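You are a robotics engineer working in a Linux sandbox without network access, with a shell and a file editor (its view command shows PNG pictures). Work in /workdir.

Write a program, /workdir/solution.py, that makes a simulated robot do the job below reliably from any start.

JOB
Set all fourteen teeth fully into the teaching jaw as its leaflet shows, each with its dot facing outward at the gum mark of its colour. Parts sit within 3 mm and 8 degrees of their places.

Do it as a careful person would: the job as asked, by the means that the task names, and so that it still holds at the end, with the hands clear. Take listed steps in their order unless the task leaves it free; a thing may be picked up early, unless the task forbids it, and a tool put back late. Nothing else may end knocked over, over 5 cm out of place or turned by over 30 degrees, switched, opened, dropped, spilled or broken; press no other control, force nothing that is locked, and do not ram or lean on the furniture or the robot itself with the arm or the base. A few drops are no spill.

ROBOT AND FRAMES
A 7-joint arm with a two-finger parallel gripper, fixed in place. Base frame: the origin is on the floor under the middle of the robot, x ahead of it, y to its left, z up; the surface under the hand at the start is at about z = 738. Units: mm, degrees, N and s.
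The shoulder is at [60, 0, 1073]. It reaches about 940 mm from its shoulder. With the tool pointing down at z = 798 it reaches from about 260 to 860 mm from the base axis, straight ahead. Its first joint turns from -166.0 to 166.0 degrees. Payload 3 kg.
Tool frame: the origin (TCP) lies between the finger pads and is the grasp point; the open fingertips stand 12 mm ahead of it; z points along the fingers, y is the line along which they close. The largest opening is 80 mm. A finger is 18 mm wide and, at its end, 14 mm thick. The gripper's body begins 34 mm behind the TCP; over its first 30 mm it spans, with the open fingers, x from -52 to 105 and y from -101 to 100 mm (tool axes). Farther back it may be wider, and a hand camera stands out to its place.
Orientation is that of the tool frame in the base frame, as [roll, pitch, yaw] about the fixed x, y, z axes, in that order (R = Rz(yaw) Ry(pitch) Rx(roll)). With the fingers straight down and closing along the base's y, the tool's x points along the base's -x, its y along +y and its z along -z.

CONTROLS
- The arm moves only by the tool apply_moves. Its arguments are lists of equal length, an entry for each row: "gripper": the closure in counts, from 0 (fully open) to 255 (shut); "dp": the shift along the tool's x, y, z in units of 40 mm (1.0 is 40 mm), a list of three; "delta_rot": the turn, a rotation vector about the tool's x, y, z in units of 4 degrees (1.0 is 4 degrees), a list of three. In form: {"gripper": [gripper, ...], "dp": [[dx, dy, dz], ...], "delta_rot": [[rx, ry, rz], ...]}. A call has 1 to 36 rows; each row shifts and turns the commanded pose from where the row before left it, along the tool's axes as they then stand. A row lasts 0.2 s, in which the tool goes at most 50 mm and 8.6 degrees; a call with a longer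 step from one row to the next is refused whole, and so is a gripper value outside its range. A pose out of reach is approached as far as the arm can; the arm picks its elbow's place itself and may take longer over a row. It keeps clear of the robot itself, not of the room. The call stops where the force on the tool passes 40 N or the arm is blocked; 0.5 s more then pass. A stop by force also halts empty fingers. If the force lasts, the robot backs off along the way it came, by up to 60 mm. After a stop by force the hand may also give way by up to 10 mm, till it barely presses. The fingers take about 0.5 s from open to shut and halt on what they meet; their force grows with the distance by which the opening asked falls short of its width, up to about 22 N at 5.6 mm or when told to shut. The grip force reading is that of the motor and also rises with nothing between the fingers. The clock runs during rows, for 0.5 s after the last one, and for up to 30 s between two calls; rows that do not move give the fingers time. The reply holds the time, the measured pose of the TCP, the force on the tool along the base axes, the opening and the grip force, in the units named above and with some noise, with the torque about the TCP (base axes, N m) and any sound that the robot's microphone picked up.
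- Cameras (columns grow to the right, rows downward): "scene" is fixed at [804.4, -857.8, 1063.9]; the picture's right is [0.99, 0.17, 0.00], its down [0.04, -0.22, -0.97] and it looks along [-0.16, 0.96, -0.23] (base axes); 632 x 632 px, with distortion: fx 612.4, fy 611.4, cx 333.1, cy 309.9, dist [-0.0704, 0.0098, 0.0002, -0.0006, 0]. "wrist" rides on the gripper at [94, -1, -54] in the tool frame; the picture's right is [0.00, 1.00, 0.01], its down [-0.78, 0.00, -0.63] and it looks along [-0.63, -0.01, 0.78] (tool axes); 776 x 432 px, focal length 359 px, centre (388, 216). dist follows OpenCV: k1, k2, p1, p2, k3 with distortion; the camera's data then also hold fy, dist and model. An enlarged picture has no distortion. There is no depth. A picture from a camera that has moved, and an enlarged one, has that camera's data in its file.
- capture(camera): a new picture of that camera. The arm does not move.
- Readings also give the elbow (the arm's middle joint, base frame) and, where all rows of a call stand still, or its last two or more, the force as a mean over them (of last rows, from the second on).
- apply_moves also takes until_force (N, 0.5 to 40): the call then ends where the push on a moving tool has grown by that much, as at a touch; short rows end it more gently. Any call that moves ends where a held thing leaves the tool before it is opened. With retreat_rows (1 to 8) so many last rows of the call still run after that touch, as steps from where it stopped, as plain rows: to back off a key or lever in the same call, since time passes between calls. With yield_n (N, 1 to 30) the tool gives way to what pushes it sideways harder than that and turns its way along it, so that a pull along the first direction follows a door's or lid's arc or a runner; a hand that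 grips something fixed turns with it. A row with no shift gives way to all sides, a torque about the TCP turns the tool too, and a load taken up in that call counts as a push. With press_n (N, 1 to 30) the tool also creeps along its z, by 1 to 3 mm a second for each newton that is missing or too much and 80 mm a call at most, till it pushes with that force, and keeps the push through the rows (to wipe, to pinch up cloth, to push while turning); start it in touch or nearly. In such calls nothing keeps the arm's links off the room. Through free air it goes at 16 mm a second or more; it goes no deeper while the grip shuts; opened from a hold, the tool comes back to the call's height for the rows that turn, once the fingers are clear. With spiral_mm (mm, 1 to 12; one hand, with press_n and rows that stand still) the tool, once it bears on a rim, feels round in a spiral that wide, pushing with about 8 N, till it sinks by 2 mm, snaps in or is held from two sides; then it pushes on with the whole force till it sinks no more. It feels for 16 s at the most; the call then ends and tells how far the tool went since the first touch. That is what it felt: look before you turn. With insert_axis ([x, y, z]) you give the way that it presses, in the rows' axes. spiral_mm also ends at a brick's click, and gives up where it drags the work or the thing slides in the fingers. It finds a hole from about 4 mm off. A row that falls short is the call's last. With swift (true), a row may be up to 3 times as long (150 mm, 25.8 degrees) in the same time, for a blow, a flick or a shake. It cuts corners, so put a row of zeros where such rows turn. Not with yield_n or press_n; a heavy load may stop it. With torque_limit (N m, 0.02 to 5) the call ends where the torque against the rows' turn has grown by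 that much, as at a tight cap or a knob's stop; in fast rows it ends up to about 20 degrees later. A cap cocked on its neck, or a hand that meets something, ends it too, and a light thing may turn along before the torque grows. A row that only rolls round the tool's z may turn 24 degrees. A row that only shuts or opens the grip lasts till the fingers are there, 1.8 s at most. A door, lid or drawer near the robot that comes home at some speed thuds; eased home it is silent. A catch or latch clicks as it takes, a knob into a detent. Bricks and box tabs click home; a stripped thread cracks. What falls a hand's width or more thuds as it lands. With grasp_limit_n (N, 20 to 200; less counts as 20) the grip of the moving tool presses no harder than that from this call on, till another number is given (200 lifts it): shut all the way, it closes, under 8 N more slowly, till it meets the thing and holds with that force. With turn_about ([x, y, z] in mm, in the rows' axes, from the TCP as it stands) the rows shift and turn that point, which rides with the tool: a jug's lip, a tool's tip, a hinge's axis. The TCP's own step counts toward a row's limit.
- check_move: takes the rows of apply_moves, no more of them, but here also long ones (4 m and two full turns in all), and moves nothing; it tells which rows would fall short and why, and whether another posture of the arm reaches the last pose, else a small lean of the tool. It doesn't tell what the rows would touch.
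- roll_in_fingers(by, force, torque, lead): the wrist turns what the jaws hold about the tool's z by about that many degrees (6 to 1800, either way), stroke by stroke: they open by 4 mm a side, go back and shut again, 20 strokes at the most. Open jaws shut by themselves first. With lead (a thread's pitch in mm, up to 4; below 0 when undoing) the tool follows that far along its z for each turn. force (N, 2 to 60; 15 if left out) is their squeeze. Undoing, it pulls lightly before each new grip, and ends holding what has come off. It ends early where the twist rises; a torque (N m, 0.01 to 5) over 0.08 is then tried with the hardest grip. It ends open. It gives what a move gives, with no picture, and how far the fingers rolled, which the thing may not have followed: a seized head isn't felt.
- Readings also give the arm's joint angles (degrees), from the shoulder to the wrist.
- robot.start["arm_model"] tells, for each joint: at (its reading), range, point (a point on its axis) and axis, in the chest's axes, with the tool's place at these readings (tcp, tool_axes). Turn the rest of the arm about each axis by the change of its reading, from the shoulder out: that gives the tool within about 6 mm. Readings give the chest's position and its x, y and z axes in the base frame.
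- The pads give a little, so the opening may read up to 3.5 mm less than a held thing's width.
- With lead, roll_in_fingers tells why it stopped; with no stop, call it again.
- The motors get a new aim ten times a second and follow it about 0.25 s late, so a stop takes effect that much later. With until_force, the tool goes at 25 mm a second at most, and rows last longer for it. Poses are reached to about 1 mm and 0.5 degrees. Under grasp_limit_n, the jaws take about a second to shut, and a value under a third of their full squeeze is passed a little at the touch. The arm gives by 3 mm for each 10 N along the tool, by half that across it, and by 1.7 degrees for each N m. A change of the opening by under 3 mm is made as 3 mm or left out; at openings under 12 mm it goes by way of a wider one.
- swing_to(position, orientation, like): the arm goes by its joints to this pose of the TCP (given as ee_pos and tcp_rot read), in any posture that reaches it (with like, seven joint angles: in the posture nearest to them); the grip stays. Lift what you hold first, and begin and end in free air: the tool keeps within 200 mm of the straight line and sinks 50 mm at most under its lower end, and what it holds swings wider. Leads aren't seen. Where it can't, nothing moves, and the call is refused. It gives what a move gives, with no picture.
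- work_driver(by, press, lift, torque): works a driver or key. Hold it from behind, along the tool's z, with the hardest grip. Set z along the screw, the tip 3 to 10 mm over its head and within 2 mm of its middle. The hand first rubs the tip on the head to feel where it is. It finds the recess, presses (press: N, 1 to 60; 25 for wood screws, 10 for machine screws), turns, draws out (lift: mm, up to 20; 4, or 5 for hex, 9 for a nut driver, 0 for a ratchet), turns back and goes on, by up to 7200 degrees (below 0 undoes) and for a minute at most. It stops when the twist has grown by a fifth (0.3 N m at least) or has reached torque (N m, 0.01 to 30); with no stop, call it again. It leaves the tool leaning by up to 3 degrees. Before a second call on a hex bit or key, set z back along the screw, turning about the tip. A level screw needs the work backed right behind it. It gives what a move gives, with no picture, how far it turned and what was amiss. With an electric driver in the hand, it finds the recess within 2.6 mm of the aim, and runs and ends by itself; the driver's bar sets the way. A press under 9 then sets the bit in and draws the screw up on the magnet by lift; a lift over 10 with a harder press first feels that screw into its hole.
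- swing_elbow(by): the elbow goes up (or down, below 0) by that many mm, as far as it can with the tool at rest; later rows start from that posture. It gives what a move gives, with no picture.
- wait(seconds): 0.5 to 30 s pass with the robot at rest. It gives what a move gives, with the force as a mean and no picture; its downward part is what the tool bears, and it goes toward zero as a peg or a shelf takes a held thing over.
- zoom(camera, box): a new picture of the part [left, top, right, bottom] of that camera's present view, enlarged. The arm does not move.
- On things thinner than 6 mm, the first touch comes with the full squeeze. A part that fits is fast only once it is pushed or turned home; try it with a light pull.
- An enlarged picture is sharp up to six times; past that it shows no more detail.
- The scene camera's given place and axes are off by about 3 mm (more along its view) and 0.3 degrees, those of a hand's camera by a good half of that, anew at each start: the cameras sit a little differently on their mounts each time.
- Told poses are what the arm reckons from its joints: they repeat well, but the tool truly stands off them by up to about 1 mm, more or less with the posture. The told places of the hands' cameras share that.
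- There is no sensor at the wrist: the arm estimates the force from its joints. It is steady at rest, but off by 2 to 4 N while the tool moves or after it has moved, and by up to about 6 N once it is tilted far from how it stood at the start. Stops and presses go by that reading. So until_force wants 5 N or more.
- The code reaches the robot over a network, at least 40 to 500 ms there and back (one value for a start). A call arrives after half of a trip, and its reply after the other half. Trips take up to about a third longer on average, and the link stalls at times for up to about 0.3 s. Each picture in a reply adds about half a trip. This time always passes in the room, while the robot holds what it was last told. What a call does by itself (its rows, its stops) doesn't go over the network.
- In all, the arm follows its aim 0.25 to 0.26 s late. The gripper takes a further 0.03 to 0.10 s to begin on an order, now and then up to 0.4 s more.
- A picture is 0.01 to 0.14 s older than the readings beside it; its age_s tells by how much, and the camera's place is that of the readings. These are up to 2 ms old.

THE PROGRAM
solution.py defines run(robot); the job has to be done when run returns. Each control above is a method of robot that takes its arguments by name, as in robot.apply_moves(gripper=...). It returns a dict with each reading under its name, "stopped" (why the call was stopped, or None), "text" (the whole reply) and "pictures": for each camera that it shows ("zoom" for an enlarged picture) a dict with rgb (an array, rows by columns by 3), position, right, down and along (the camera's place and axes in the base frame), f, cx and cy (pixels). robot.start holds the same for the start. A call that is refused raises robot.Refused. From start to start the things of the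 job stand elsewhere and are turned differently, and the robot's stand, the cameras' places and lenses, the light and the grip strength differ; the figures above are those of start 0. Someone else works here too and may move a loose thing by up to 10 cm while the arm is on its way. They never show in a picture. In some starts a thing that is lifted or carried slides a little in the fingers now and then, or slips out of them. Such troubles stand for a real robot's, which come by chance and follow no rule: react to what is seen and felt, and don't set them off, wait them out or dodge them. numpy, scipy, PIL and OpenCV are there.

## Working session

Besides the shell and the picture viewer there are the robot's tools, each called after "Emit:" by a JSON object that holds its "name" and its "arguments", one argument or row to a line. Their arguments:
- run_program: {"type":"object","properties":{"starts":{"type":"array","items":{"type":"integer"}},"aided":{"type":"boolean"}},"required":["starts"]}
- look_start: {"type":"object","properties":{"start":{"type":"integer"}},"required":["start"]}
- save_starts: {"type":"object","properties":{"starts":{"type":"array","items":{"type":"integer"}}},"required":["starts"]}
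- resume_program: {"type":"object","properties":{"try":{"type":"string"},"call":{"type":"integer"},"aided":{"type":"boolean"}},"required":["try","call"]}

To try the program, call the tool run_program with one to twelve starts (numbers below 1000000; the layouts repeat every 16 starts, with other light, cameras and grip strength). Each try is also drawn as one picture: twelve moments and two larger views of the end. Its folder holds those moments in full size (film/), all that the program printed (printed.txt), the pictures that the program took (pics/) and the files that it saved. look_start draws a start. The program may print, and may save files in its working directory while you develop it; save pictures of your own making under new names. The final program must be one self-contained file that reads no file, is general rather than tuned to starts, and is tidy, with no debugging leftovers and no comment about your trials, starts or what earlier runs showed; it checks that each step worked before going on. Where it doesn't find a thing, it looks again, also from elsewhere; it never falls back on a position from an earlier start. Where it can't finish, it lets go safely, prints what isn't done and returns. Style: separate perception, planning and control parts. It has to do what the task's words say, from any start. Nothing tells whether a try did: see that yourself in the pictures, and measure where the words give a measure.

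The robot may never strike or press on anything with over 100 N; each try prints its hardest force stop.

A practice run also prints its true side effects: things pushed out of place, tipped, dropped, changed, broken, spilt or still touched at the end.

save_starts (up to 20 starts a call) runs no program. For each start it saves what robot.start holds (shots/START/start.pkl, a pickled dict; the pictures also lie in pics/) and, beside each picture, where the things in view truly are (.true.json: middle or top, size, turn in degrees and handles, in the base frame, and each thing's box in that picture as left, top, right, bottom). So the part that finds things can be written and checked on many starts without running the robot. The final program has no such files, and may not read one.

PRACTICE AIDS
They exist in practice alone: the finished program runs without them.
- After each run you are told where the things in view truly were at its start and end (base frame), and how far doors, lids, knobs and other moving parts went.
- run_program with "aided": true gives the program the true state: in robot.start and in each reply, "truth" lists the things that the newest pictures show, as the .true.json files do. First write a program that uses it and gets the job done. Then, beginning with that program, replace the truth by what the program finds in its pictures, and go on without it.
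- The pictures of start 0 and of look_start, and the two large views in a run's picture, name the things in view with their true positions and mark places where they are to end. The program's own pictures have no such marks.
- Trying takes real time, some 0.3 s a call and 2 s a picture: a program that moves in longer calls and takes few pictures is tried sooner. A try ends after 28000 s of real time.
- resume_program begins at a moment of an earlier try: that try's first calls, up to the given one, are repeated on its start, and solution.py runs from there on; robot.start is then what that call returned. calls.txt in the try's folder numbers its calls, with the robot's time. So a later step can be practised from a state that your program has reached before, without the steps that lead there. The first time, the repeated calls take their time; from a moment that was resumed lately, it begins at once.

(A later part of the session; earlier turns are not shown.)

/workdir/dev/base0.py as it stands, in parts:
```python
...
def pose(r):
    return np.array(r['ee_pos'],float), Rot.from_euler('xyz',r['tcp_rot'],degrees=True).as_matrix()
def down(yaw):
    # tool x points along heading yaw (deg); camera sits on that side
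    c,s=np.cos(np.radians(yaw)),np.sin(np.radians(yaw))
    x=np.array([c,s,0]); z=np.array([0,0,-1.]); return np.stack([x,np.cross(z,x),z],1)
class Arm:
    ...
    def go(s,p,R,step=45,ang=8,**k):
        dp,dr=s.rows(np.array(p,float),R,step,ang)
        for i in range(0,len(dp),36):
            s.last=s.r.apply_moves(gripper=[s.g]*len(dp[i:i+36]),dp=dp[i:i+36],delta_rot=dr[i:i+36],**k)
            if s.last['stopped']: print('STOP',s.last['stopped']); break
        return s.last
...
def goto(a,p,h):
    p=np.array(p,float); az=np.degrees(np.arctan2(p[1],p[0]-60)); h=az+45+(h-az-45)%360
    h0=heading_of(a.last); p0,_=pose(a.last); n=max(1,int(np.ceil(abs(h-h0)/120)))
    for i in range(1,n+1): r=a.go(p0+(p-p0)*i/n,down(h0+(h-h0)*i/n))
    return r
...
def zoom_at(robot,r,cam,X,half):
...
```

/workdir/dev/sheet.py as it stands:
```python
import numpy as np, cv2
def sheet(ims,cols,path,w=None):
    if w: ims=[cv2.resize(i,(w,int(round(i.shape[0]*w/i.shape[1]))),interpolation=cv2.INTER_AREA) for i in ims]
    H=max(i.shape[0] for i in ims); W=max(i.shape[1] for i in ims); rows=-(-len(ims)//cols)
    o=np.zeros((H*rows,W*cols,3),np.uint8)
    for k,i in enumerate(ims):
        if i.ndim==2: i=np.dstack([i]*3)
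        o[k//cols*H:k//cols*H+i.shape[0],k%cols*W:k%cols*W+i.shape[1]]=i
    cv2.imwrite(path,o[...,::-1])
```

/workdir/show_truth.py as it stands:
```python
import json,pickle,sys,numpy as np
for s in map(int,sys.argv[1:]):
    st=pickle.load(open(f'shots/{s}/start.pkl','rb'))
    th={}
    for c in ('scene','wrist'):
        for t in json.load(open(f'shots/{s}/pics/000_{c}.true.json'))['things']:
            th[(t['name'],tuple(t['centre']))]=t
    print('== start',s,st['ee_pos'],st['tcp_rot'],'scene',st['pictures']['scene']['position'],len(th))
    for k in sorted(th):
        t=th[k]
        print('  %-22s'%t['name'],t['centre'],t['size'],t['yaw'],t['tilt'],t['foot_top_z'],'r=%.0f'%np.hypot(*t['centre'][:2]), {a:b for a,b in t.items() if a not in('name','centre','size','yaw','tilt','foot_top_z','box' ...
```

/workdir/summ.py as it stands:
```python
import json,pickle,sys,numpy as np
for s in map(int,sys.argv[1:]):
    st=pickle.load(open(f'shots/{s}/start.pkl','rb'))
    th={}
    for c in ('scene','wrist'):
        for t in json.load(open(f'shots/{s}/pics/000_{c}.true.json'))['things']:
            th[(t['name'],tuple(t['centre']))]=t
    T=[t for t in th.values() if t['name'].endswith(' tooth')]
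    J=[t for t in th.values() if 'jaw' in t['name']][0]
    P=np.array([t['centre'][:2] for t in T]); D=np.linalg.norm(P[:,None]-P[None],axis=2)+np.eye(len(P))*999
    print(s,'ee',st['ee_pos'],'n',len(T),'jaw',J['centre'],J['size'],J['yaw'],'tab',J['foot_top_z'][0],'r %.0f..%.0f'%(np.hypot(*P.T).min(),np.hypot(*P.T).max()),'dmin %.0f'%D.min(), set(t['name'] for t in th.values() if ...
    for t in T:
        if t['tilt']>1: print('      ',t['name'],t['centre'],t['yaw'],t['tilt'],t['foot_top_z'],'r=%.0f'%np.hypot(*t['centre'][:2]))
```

View /workdir/pics/a.png

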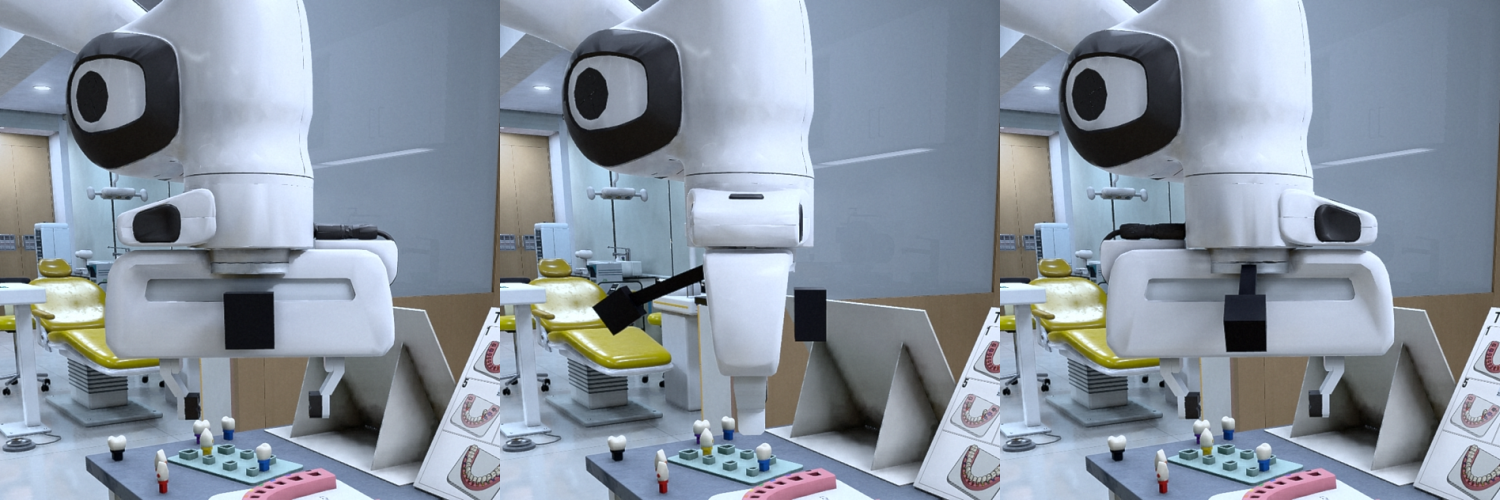

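View /workdir/pics/b.png

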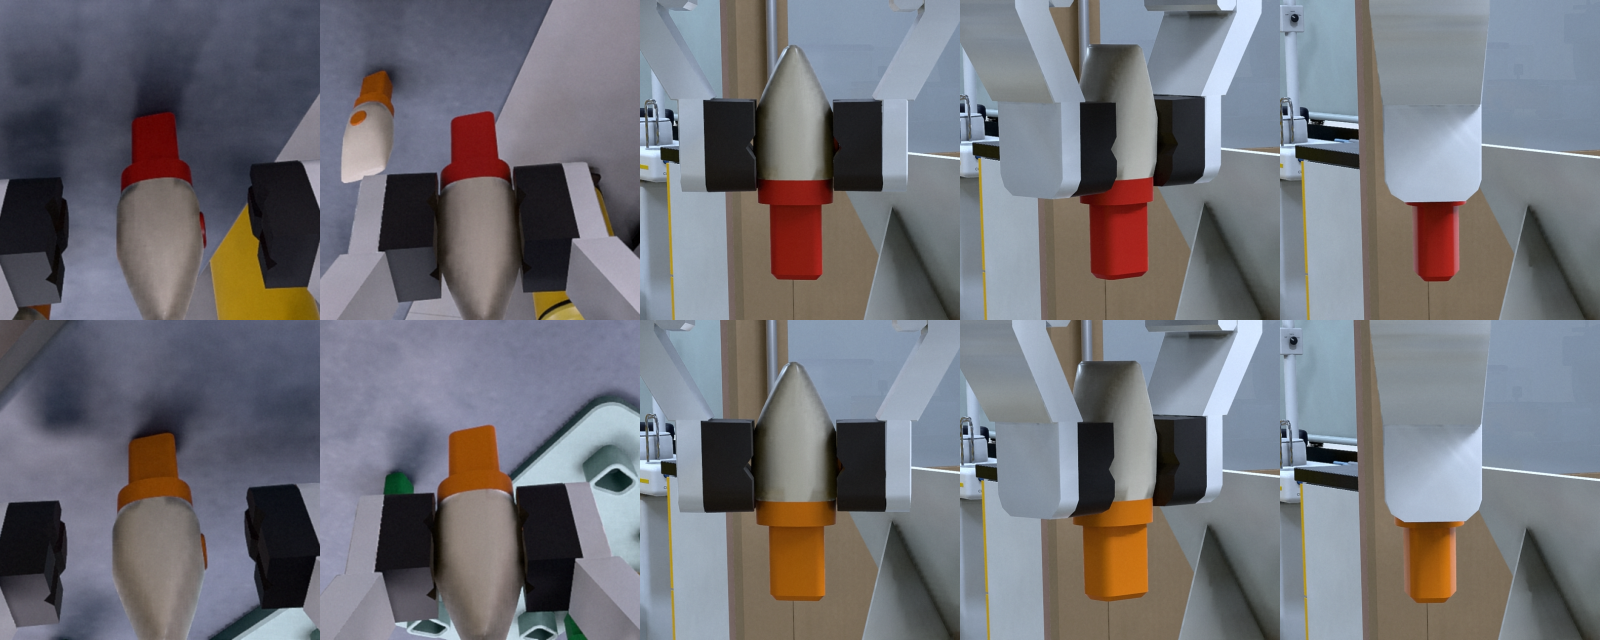

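View /workdir/pics/c.png

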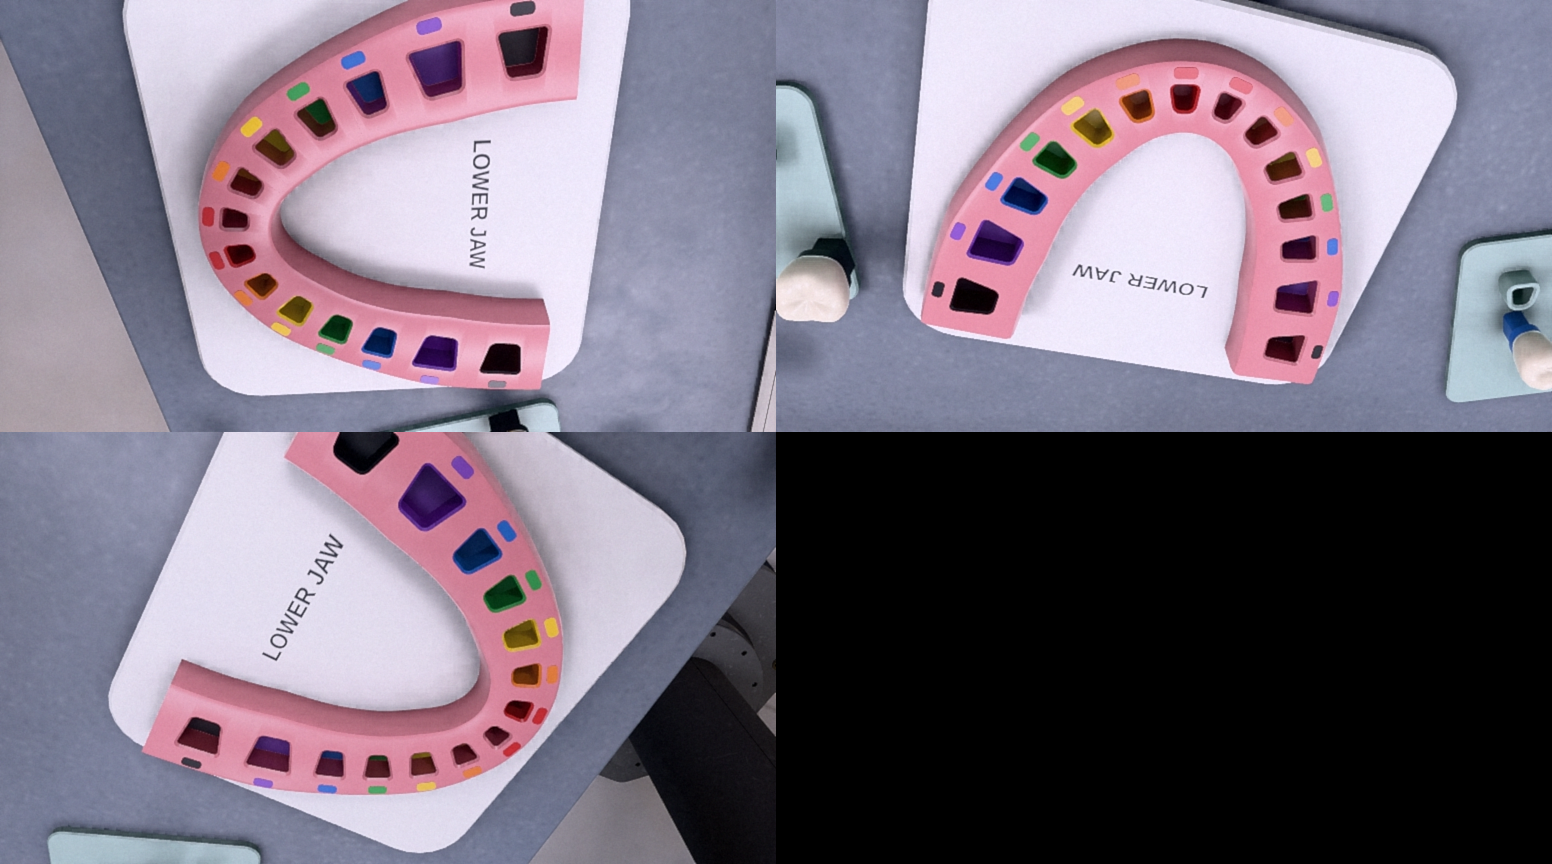

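```bash
cd /workdir
cat > dev/geo.py <<'E'
import numpy as np, cv2
from scipy.spatial.transform import Rotation as Rot
def tool(r): return np.array(r['ee_pos'],float), Rot.from_euler('xyz',r['tcp_rot'],degrees=True).as_matrix()
def cam(p,he=None):
    R=np.stack([p['right'],p['down'],p['along']],1); R=Rot.from_matrix(R).as_matrix(); c=np.array(p['position'],float)
    if he is not None:
        c=c+R@he[:3]; R=R@Rot.from_rotvec(np.radians(he[3:6])).as_matrix()
    return c,R
def proj(p,X,he=None):
    c,R=cam(p,he); d=(X-c)@R
    return np.stack([p['cx']+p['f']*d[...,0]/d[...,2]-0.5,p['cy']+p['f']*d[...,1]/d[...,2]-0.5],-1)
def back(p,uv,z,he=None):
    c,R=cam(p,he); d=np.stack([(uv[...,0]+.5-p['cx'])/p['f'],(uv[...,1]+.5-p['cy'])/p['f'],np.ones(uv.shape[:-1])],-1)@R.T
    return c+d*((z-c[2])/d[...,2])[...,None]
def Rz(a): return Rot.from_euler('z',a,degrees=True).as_matrix()
def ortho(p,o,R,xs,ys,he=None,img=None):
    X,Y=np.meshgrid(xs,ys); P=o+X[...,None]*R[:,0]+Y[...,None]*R[:,1]; uv=proj(p,P,he).astype(np.float32)
    c,Rc=cam(p,he); uv[((P-c)@Rc[:,2])<=1]=-10
    img=p['rgb'] if img is None else img
    return cv2.remap(img,uv[...,0],uv[...,1],cv2.INTER_LINEAR)
E
python3 - <<'E'
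import pickle,sys; sys.path.insert(0,'dev')
from geo import *; from sheet import sheet
L=pickle.load(open('runs/005_start1/log.pkl','rb'))
P=[p for t,r,p in L if isinstance(t,dict) and 'jaw' in t['name']]
xs=np.arange(-120,120,.25); ys=np.arange(110,-110,-.25)
O=[ortho(p,np.array([550,336,770.5]),Rz(-45),xs,ys).astype(float) for p in P]
W=[(o.sum(2)>0)[...,None] for o in O]
sheet([(sum(O)/np.maximum(sum(W),1)).astype(np.uint8)],1,'pics/a.png')
E
```

```text
(no output)
```

View /workdir/pics/a.png

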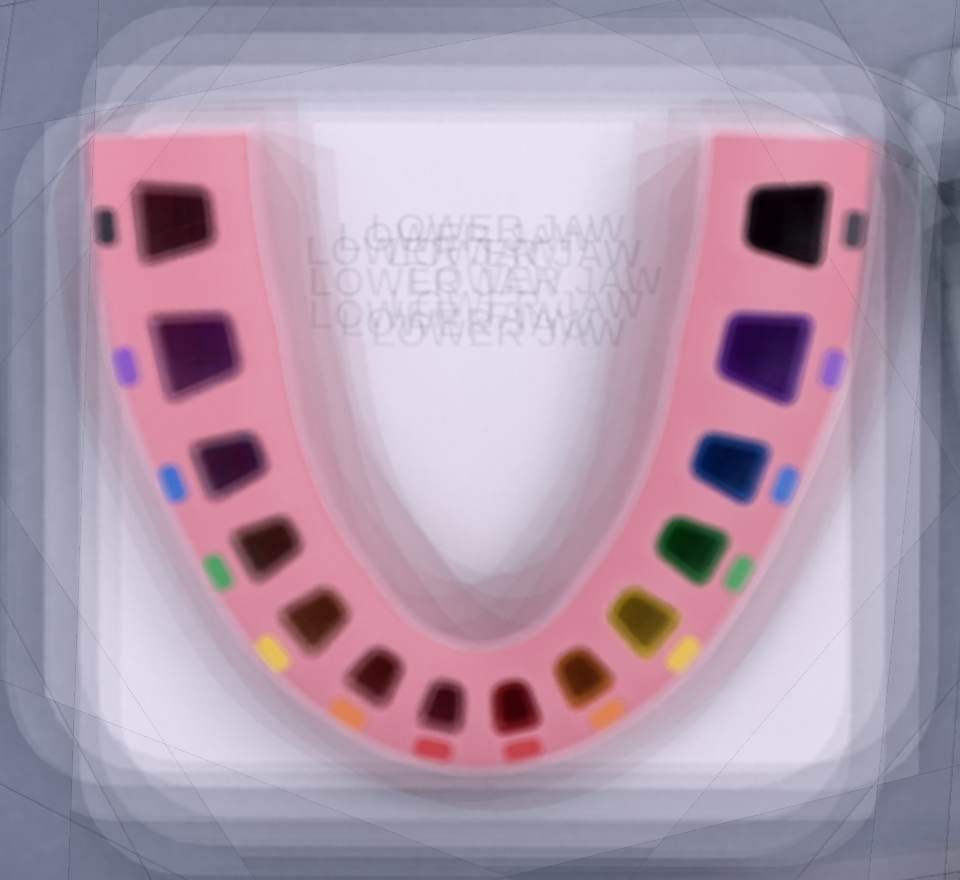

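```bash
cd /workdir && cat dev/base0.py > solution.py; cat >> solution.py <<'E'
def run(robot):
    a=Arm(robot); log=[]
    T=robot.start['truth']
    def still(): a.last=robot.wait(seconds=0.5); return a.last
    def shot(tag,r,cam,X,half):
        o=zoom_at(robot,r,cam,X,half); log.append((tag,r,o['pictures']['zoom'])); return o
    J=[t for t in T if 'jaw' in t['name']][0]; c=np.array(J['centre']); az=np.degrees(np.arctan2(c[1],c[0]-60))
    p,_=pose(a.last); a.go([p[0],p[1],1080],down(180))
    def pol(r,d,z): return [60+r*np.cos(np.radians(az+d)),r*np.sin(np.radians(az+d)),z]
    for d in (-50,-25,0,25,50):
        goto(a,pol(420,d,1050),az+d+180); r=still(); o=robot.capture(camera='wrist'); log.append(('in',r,o['pictures']['wrist']))
    for d in (40,20,0,-20,-40):
        goto(a,pol(740,d,1070),az+d+360); r=still(); o=robot.capture(camera='wrist'); log.append(('out',r,o['pictures']['wrist']))
    for h in (360,270,180,90):
        d=down(az+h)[:,0]
        goto(a,np.array([c[0],c[1],1030])+d*90,az+h); r=still()
        shot('jaw',r,'wrist',c,115)
    goto(a,pol(300,0,1150),az+180); r=still()
    o=robot.capture(camera='scene'); log.append(('scene',r,o['pictures']['scene']))
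    pickle.dump((T,log),open('log.pkl','wb'))
E
```

```text
(no output)
```

Emit:
{"name": "run_program", "arguments": {
  "starts": [0,3,10],
  "aided": true
}}

```text
start 0: the program ran to its end; ended at 67 s after 47 calls; force stops 0; side effects: none; picture: runs/006_start0/film.png
truly, at the start (base frame, mm): teaching jaw middle [522.0, 150.0, 754.0], turned -134.0 degrees; small incisor tooth middle [289.0, 320.0, 745.0], turned -79.0 degrees; small incisor tooth middle [749.0, 81.0, 761.0], turned -168.0 degrees; large incisor tooth middle [861.0, -25.0, 761.0], turned -11.0 degrees; large incisor tooth middle [259.0, 347.0, 746.0], turned -18.0 degrees; canine tooth middle [391.0, 194.0, 763.0], turned 26.0 degrees; canine tooth middle [651.0, -149.0, 763.0], turned 73.0 degrees; small premolar tooth middle [647.0, 40.0, 760.0], turned -51.0 degrees; small premolar tooth middle [541.0, 323.0, 760.0], turned 29.0 degrees; large premolar tooth middle [296.0, 454.0, 759.0], turned 43.0 degrees; large premolar tooth middle [592.0, -37.0, 759.0], turned 49.0 degrees; large molar tooth middle [295.0, 289.0, 759.0], turned 156.0 degrees; large molar tooth middle [754.0, -275.0, 759.0], turned -87.0 degrees; small molar tooth middle [795.0, -212.0, 758.0], turned -96.0 degrees; small molar tooth middle [425.0, 448.0, 758.0], turned 105.0 degrees; tooth rack middle [403.0, 349.0, 747.0], turned -41.0 degrees
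truly, at the end (base frame, mm): teaching jaw middle [522.0, 150.0, 754.0], turned -134.0 degrees; small incisor tooth middle [289.0, 320.0, 745.0], turned -79.0 degrees; small incisor tooth middle [749.0, 81.0, 761.0], turned -168.0 degrees; large incisor tooth middle [861.0, -25.0, 761.0], turned -11.0 degrees; large incisor tooth middle [259.0, 347.0, 746.0], turned -18.0 degrees; canine tooth middle [391.0, 194.0, 763.0], turned 26.0 degrees; canine tooth middle [651.0, -149.0, 763.0], turned 73.0 degrees; small premolar tooth middle [647.0, 40.0, 760.0], turned -51.0 degrees; small premolar tooth middle [541.0, 323.0, 760.0], turned 29.0 degrees; large premolar tooth middle [296.0, 454.0, 759.0], turned 43.0 degrees; large premolar tooth middle [592.0, -37.0, 759.0], turned 49.0 degrees; large molar tooth middle [295.0, 289.0, 759.0], turned 156.0 degrees; large molar tooth middle [754.0, -275.0, 759.0], turned -87.0 degrees; small molar tooth middle [795.0, -212.0, 758.0], turned -96.0 degrees; small molar tooth middle [425.0, 448.0, 758.0], turned 105.0 degrees

start 3: the program ran to its end; ended at 66 s after 47 calls; force stops 0; side effects: none; picture: runs/006_start3/film.png
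truly, at the start (base frame, mm): teaching jaw middle [475.0, 362.0, 751.0], turned -37.0 degrees; small incisor tooth middle [314.0, 648.0, 758.0], turned 28.0 degrees; small incisor tooth middle [324.0, 530.0, 765.0], turned -40.0 degrees; large incisor tooth middle [570.0, 232.0, 765.0], turned -7.0 degrees; large incisor tooth middle [702.0, 145.0, 765.0], turned -86.0 degrees; canine tooth middle [309.0, 452.0, 767.0], turned -64.0 degrees; canine tooth middle [689.0, 307.0, 761.0], turned 16.0 degrees; small premolar tooth middle [608.0, 58.0, 757.0], turned -56.0 degrees; small premolar tooth middle [281.0, 592.0, 764.0], turned 4.0 degrees; large premolar tooth middle [313.0, 399.0, 743.0], turned -107.0 degrees; large premolar tooth middle [822.0, 41.0, 757.0], turned -45.0 degrees; large molar tooth middle [231.0, 400.0, 756.0], turned 104.0 degrees; large molar tooth middle [826.0, 114.0, 756.0], turned 57.0 degrees; small molar tooth middle [703.0, 56.0, 761.0], turned -147.0 degrees; small molar tooth middle [122.0, 534.0, 755.0], turned -167.0 degrees; tooth rack middle [664.0, 163.0, 742.0], turned -50.0 degrees
truly, at the end (base frame, mm): teaching jaw middle [475.0, 362.0, 751.0], turned -37.0 degrees; small incisor tooth middle [314.0, 648.0, 758.0], turned 28.0 degrees; small incisor tooth middle [324.0, 530.0, 765.0], turned -40.0 degrees; large incisor tooth middle [570.0, 232.0, 765.0], turned -7.0 degrees; large incisor tooth middle [702.0, 145.0, 765.0], turned -86.0 degrees; canine tooth middle [309.0, 452.0, 767.0], turned -64.0 degrees; canine tooth middle [689.0, 307.0, 761.0], turned 16.0 degrees; small premolar tooth middle [608.0, 58.0, 757.0], turned -56.0 degrees; small premolar tooth middle [281.0, 592.0, 764.0], turned 4.0 degrees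; large premolar tooth middle [313.0, 399.0, 743.0], turned -107.0 degrees; large premolar tooth middle [822.0, 41.0, 757.0], turned -45.0 degrees; large molar tooth middle [231.0, 400.0, 756.0], turned 104.0 degrees; large molar tooth middle [826.0, 114.0, 756.0], turned 57.0 degrees; small molar tooth middle [703.0, 56.0, 761.0], turned -147.0 degrees; small molar tooth middle [122.0, 534.0, 755.0], turned -167.0 degrees

start 10: the program ran to its end; ended at 66 s after 47 calls; force stops 0; side effects: none; picture: runs/006_start10/film.png
truly, at the start (base frame, mm): teaching jaw middle [594.0, 179.0, 765.0], turned -53.0 degrees; small incisor tooth middle [415.0, 326.0, 773.0], turned -153.0 degrees; small incisor tooth middle [841.0, 46.0, 773.0], turned -177.0 degrees; large incisor tooth middle [941.0, -65.0, 756.0], turned -115.0 degrees; large incisor tooth middle [490.0, 295.0, 773.0], turned 179.0 degrees; canine tooth middle [321.0, 383.0, 775.0], turned -50.0 degrees; canine tooth middle [827.0, -216.0, 775.0], turned -47.0 degrees; small premolar tooth middle [648.0, -52.0, 772.0], turned -154.0 degrees; small premolar tooth middle [467.0, 382.0, 778.0], turned 90.0 degrees; large premolar tooth middle [516.0, 417.0, 778.0], turned 65.0 degrees; large premolar tooth middle [626.0, -30.0, 757.0], turned 152.0 degrees; large molar tooth middle [319.0, 310.0, 770.0], turned -16.0 degrees; large molar tooth middle [773.0, -196.0, 770.0], turned -35.0 degrees; small molar tooth middle [730.0, 108.0, 770.0], turned -13.0 degrees; small molar tooth middle [366.0, 435.0, 776.0], turned -134.0 degrees; tooth rack middle [440.0, 419.0, 757.0], turned -54.0 degrees
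truly, at the end (base frame, mm): teaching jaw middle [594.0, 179.0, 765.0], turned -53.0 degrees; small incisor tooth middle [415.0, 326.0, 773.0], turned -153.0 degrees; small incisor tooth middle [841.0, 46.0, 773.0], turned -177.0 degrees; large incisor tooth middle [941.0, -65.0, 756.0], turned -115.0 degrees; large incisor tooth middle [490.0, 295.0, 773.0], turned 179.0 degrees; canine tooth middle [321.0, 383.0, 775.0], turned -50.0 degrees; canine tooth middle [827.0, -216.0, 775.0], turned -47.0 degrees; small premolar tooth middle [648.0, -52.0, 772.0], turned -154.0 degrees; small premolar tooth middle [467.0, 382.0, 778.0], turned 90.0 degrees; large premolar tooth middle [516.0, 417.0, 778.0], turned 65.0 degrees; large premolar tooth middle [626.0, -30.0, 757.0], turned 152.0 degrees; large molar tooth middle [319.0, 310.0, 770.0], turned -16.0 degrees; large molar tooth middle [773.0, -196.0, 770.0], turned -35.0 degrees; small molar tooth middle [730.0, 108.0, 770.0], turned -13.0 degrees; small molar tooth middle [366.0, 435.0, 776.0], turned -134.0 degrees
```

```bash
cd /workdir && python3 - <<'E'
import pickle,sys; sys.path.insert(0,'dev')
from geo import *; from sheet import sheet
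ims=[]
for s in (0,3,10):
    T,L=pickle.load(open(f'runs/006_start{s}/log.pkl','rb'))
    ims+=[L[1][2]['rgb'],L[8][2]['rgb']]
sheet(ims,2,'pics/a.png')
E
```

```text
(no output)
```

View /workdir/pics/a.png

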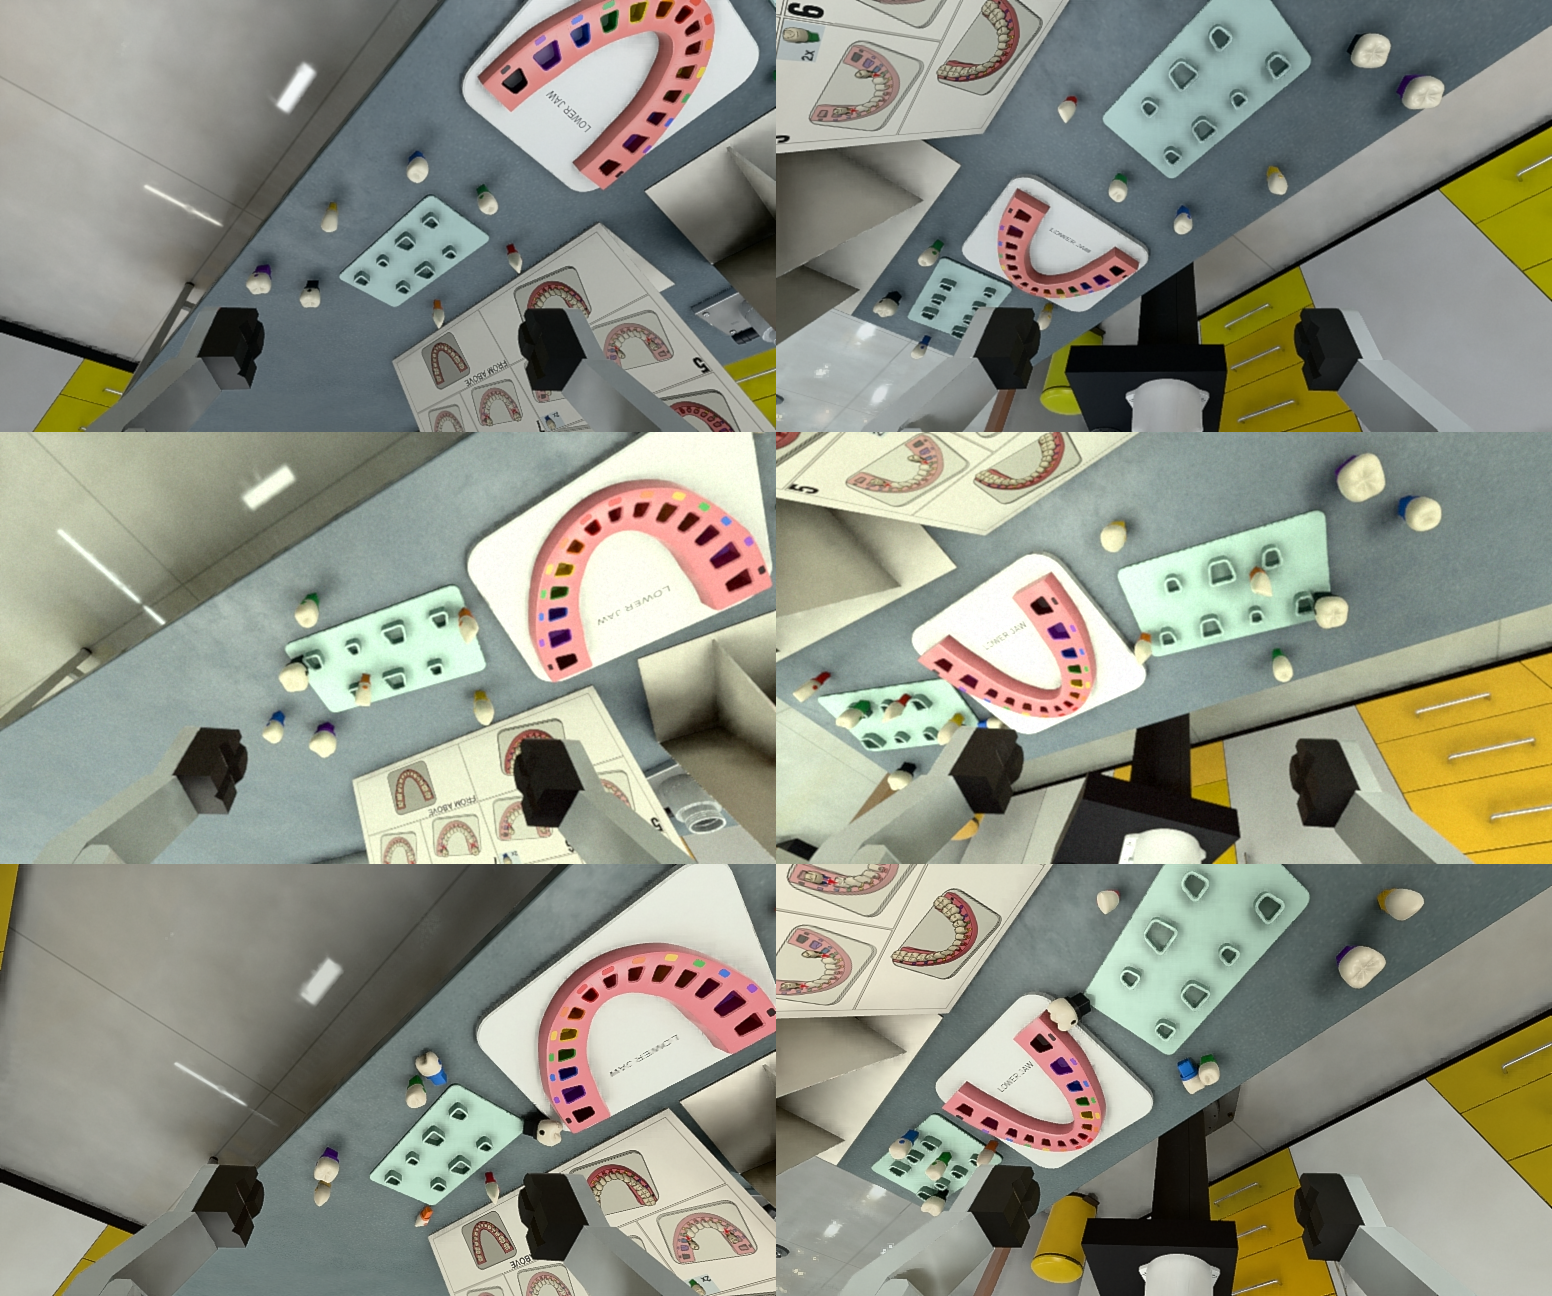

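```bash
cd /workdir && python3 - <<'E'
import pickle,sys; sys.path.insert(0,'dev')
from geo import *; from sheet import sheet
import warnings; warnings.simplefilter('ignore')
ims=[]
for s,yaw in ((0,-45),(3,-40),(10,-50)):
    T,L=pickle.load(open(f'runs/006_start{s}/log.pkl','rb'))
    J=T[0]; o=np.array(J['centre'][:2]+[J['foot_top_z'][0]])
    xs=np.arange(-600,600,1.); ys=np.arange(330,-220,-1.)
    O=np.array([ortho(p,o,Rz(yaw),xs,ys).astype(np.float32) for t,r,p in L[:10]])
    O[O.sum(3)==0]=np.nan
    m=np.nan_to_num(np.nanmedian(O,0)).astype(np.uint8)
    ims.append(m)
sheet(ims,1,'pics/a.png')
E
```

```text
(no output)
```

View /workdir/pics/a.png

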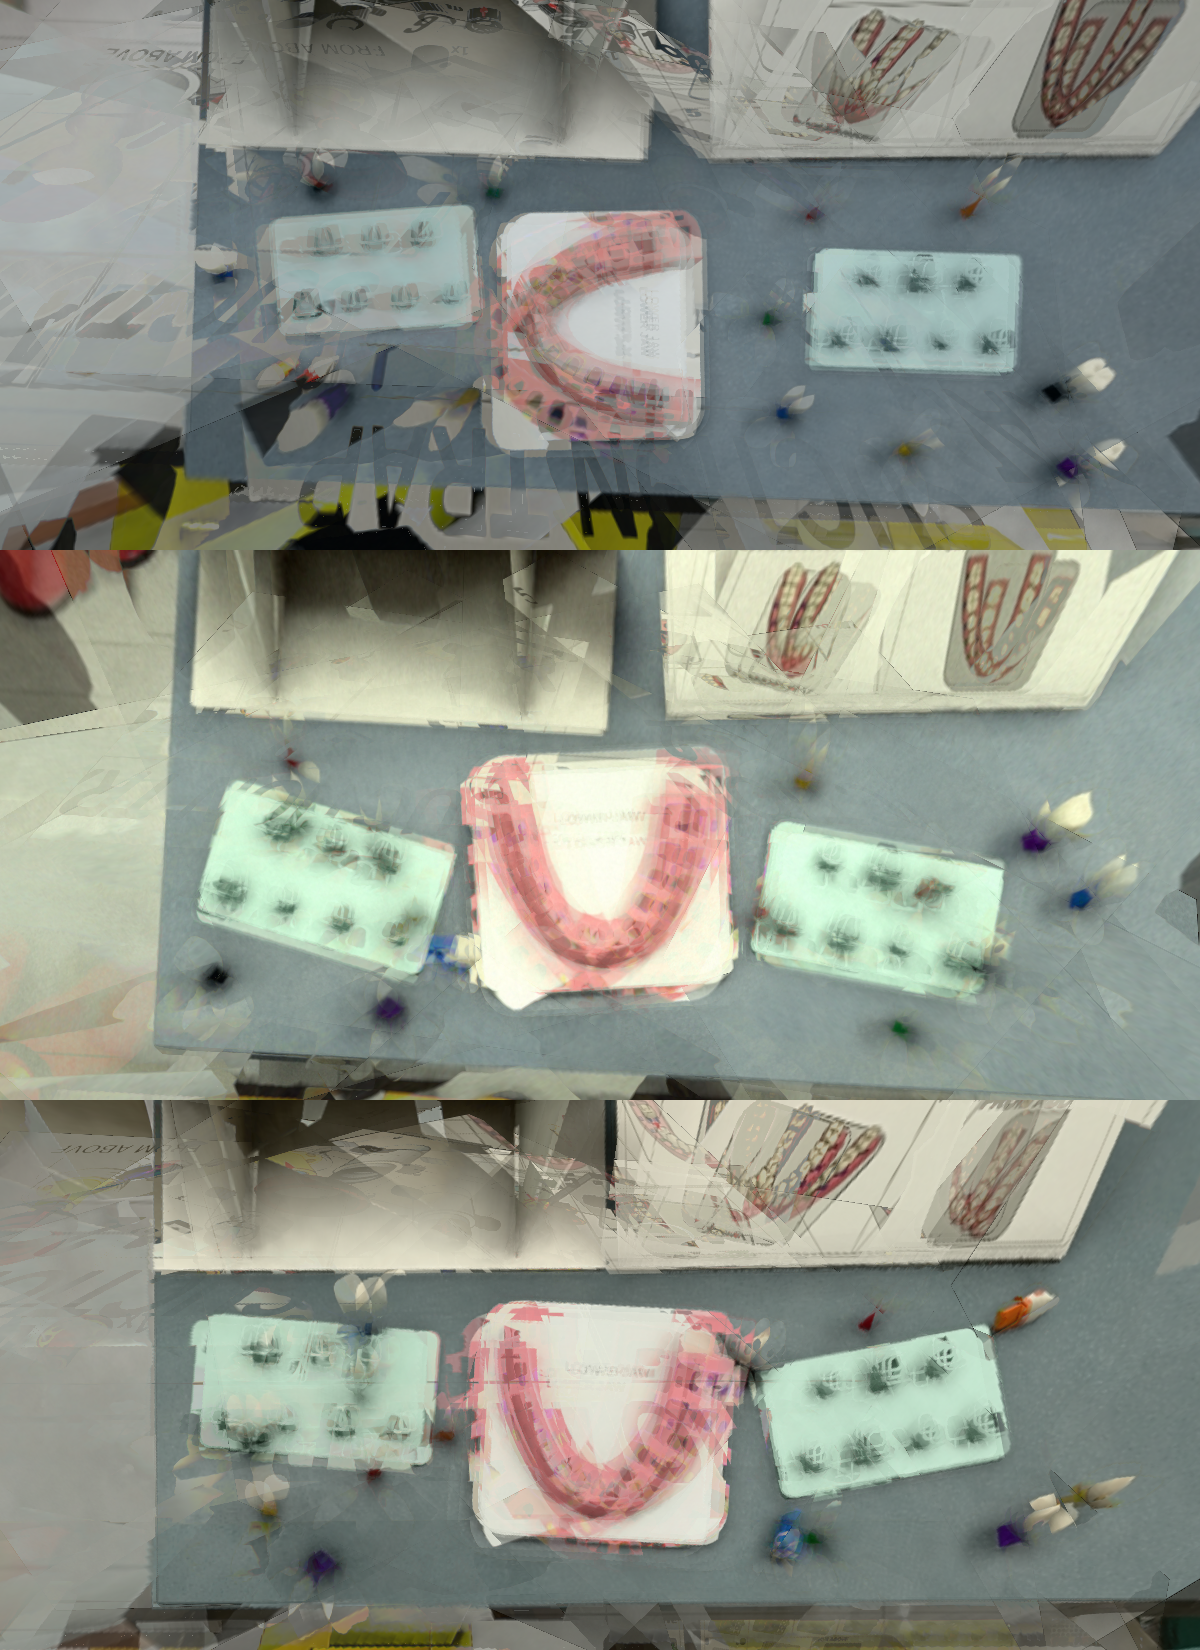

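```bash
cd /workdir && python3 - <<'E'
import pickle,sys; sys.path.insert(0,'dev')
from geo import *
def ray(p,u,v):
    K=np.array([[p['f'],0,p['cx']],[0,p['fy'],p['cy']],[0,0,1]])
    x,y=cv2.undistortPoints(np.array([[[u,v]]],float),K,p['dist'])[0,0]
    c,R=cam(p); return c,R@np.array([x,y,1])
def prof(s,yaw,o,a,b,pts):
    p=pickle.load(open(f'shots/{s}/start.pkl','rb'))['pictures']['scene']
    W=lambda q:np.array(o)+Rz(yaw)@np.array([q[0]-600,330-q[1]%550,0.])
    A,B=W(a),W(b); ex=(B-A)/np.linalg.norm(B-A); ey=np.array([-ex[1],ex[0],0])
    print('start',s,'width',np.linalg.norm(B-A))
    for end,u,v in pts:
        c,d=ray(p,u,v); E=(A,B)[end]; X=c+d*((E-c)@ex)/(d@ex); print('  ',end,(u,v),'back %.0f up %.0f'%((X-E)@ey,X[2]-o[2]))
prof(0,-45,[522,150,738],(705,160),(1160,152),[(0,448,193),(0,380,343),(1,608,433)])
prof(0,-45,[522,150,738],(200,145),(645,160),[(0,268,187),(1,380,193),(0,312,296)])
prof(10,-50,[594,179,747],(605,1272),(1060,1260),[(0,1020-632,802-632),(0,958-632,965-632),(1,1210-632,1049-632),(1,1248-632,994-632)])
prof(10,-50,[594,179,747],(155,1271),(605,1271),[(0,814-632,783-632),(1,955-632,804-632),(0,869-632,891-632)])
prof(3,-40,[475,362,732],(666,718),(1088,707),[(0,135,820-632),(1,250,807-632),(0,200,965-632)])
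prof(3,-40,[475,362,732],(190,705),(607,733),[(1,168,828-632),(1,166,993-632),(1,115,975-632)])
E
```

```text
start 0 width 455.07032423571627
   0 (448, 193) back 153 up 281
   0 (380, 343) back -6 up 20
   1 (608, 433) back -39 up 20
start 0 width 445.25273721786374
   0 (268, 187) back 42 up 281
   1 (380, 193) back 37 up 281
   0 (312, 296) back 164 up -2
start 10 width 455.1582142508251
   0 (388, 170) back 175 up 271
   0 (326, 333) back -12 up 5
   1 (578, 417) back -14 up 5
   1 (616, 362) back 168 up 17
start 10 width 450.0
   0 (182, 151) back 53 up 274
   1 (323, 172) back -23 up 298
   0 (237, 259) back 195 up -6
start 3 width 422.1433405846882
   0 (135, 188) back 153 up 271
   1 (250, 175) back 149 up 268
   0 (200, 333) back 30 up 12
start 3 width 417.93899076300596
   1 (168, 196) back 56 up 265
   1 (166, 361) back 86 up -31
   1 (115, 343) back 212 up -18
```

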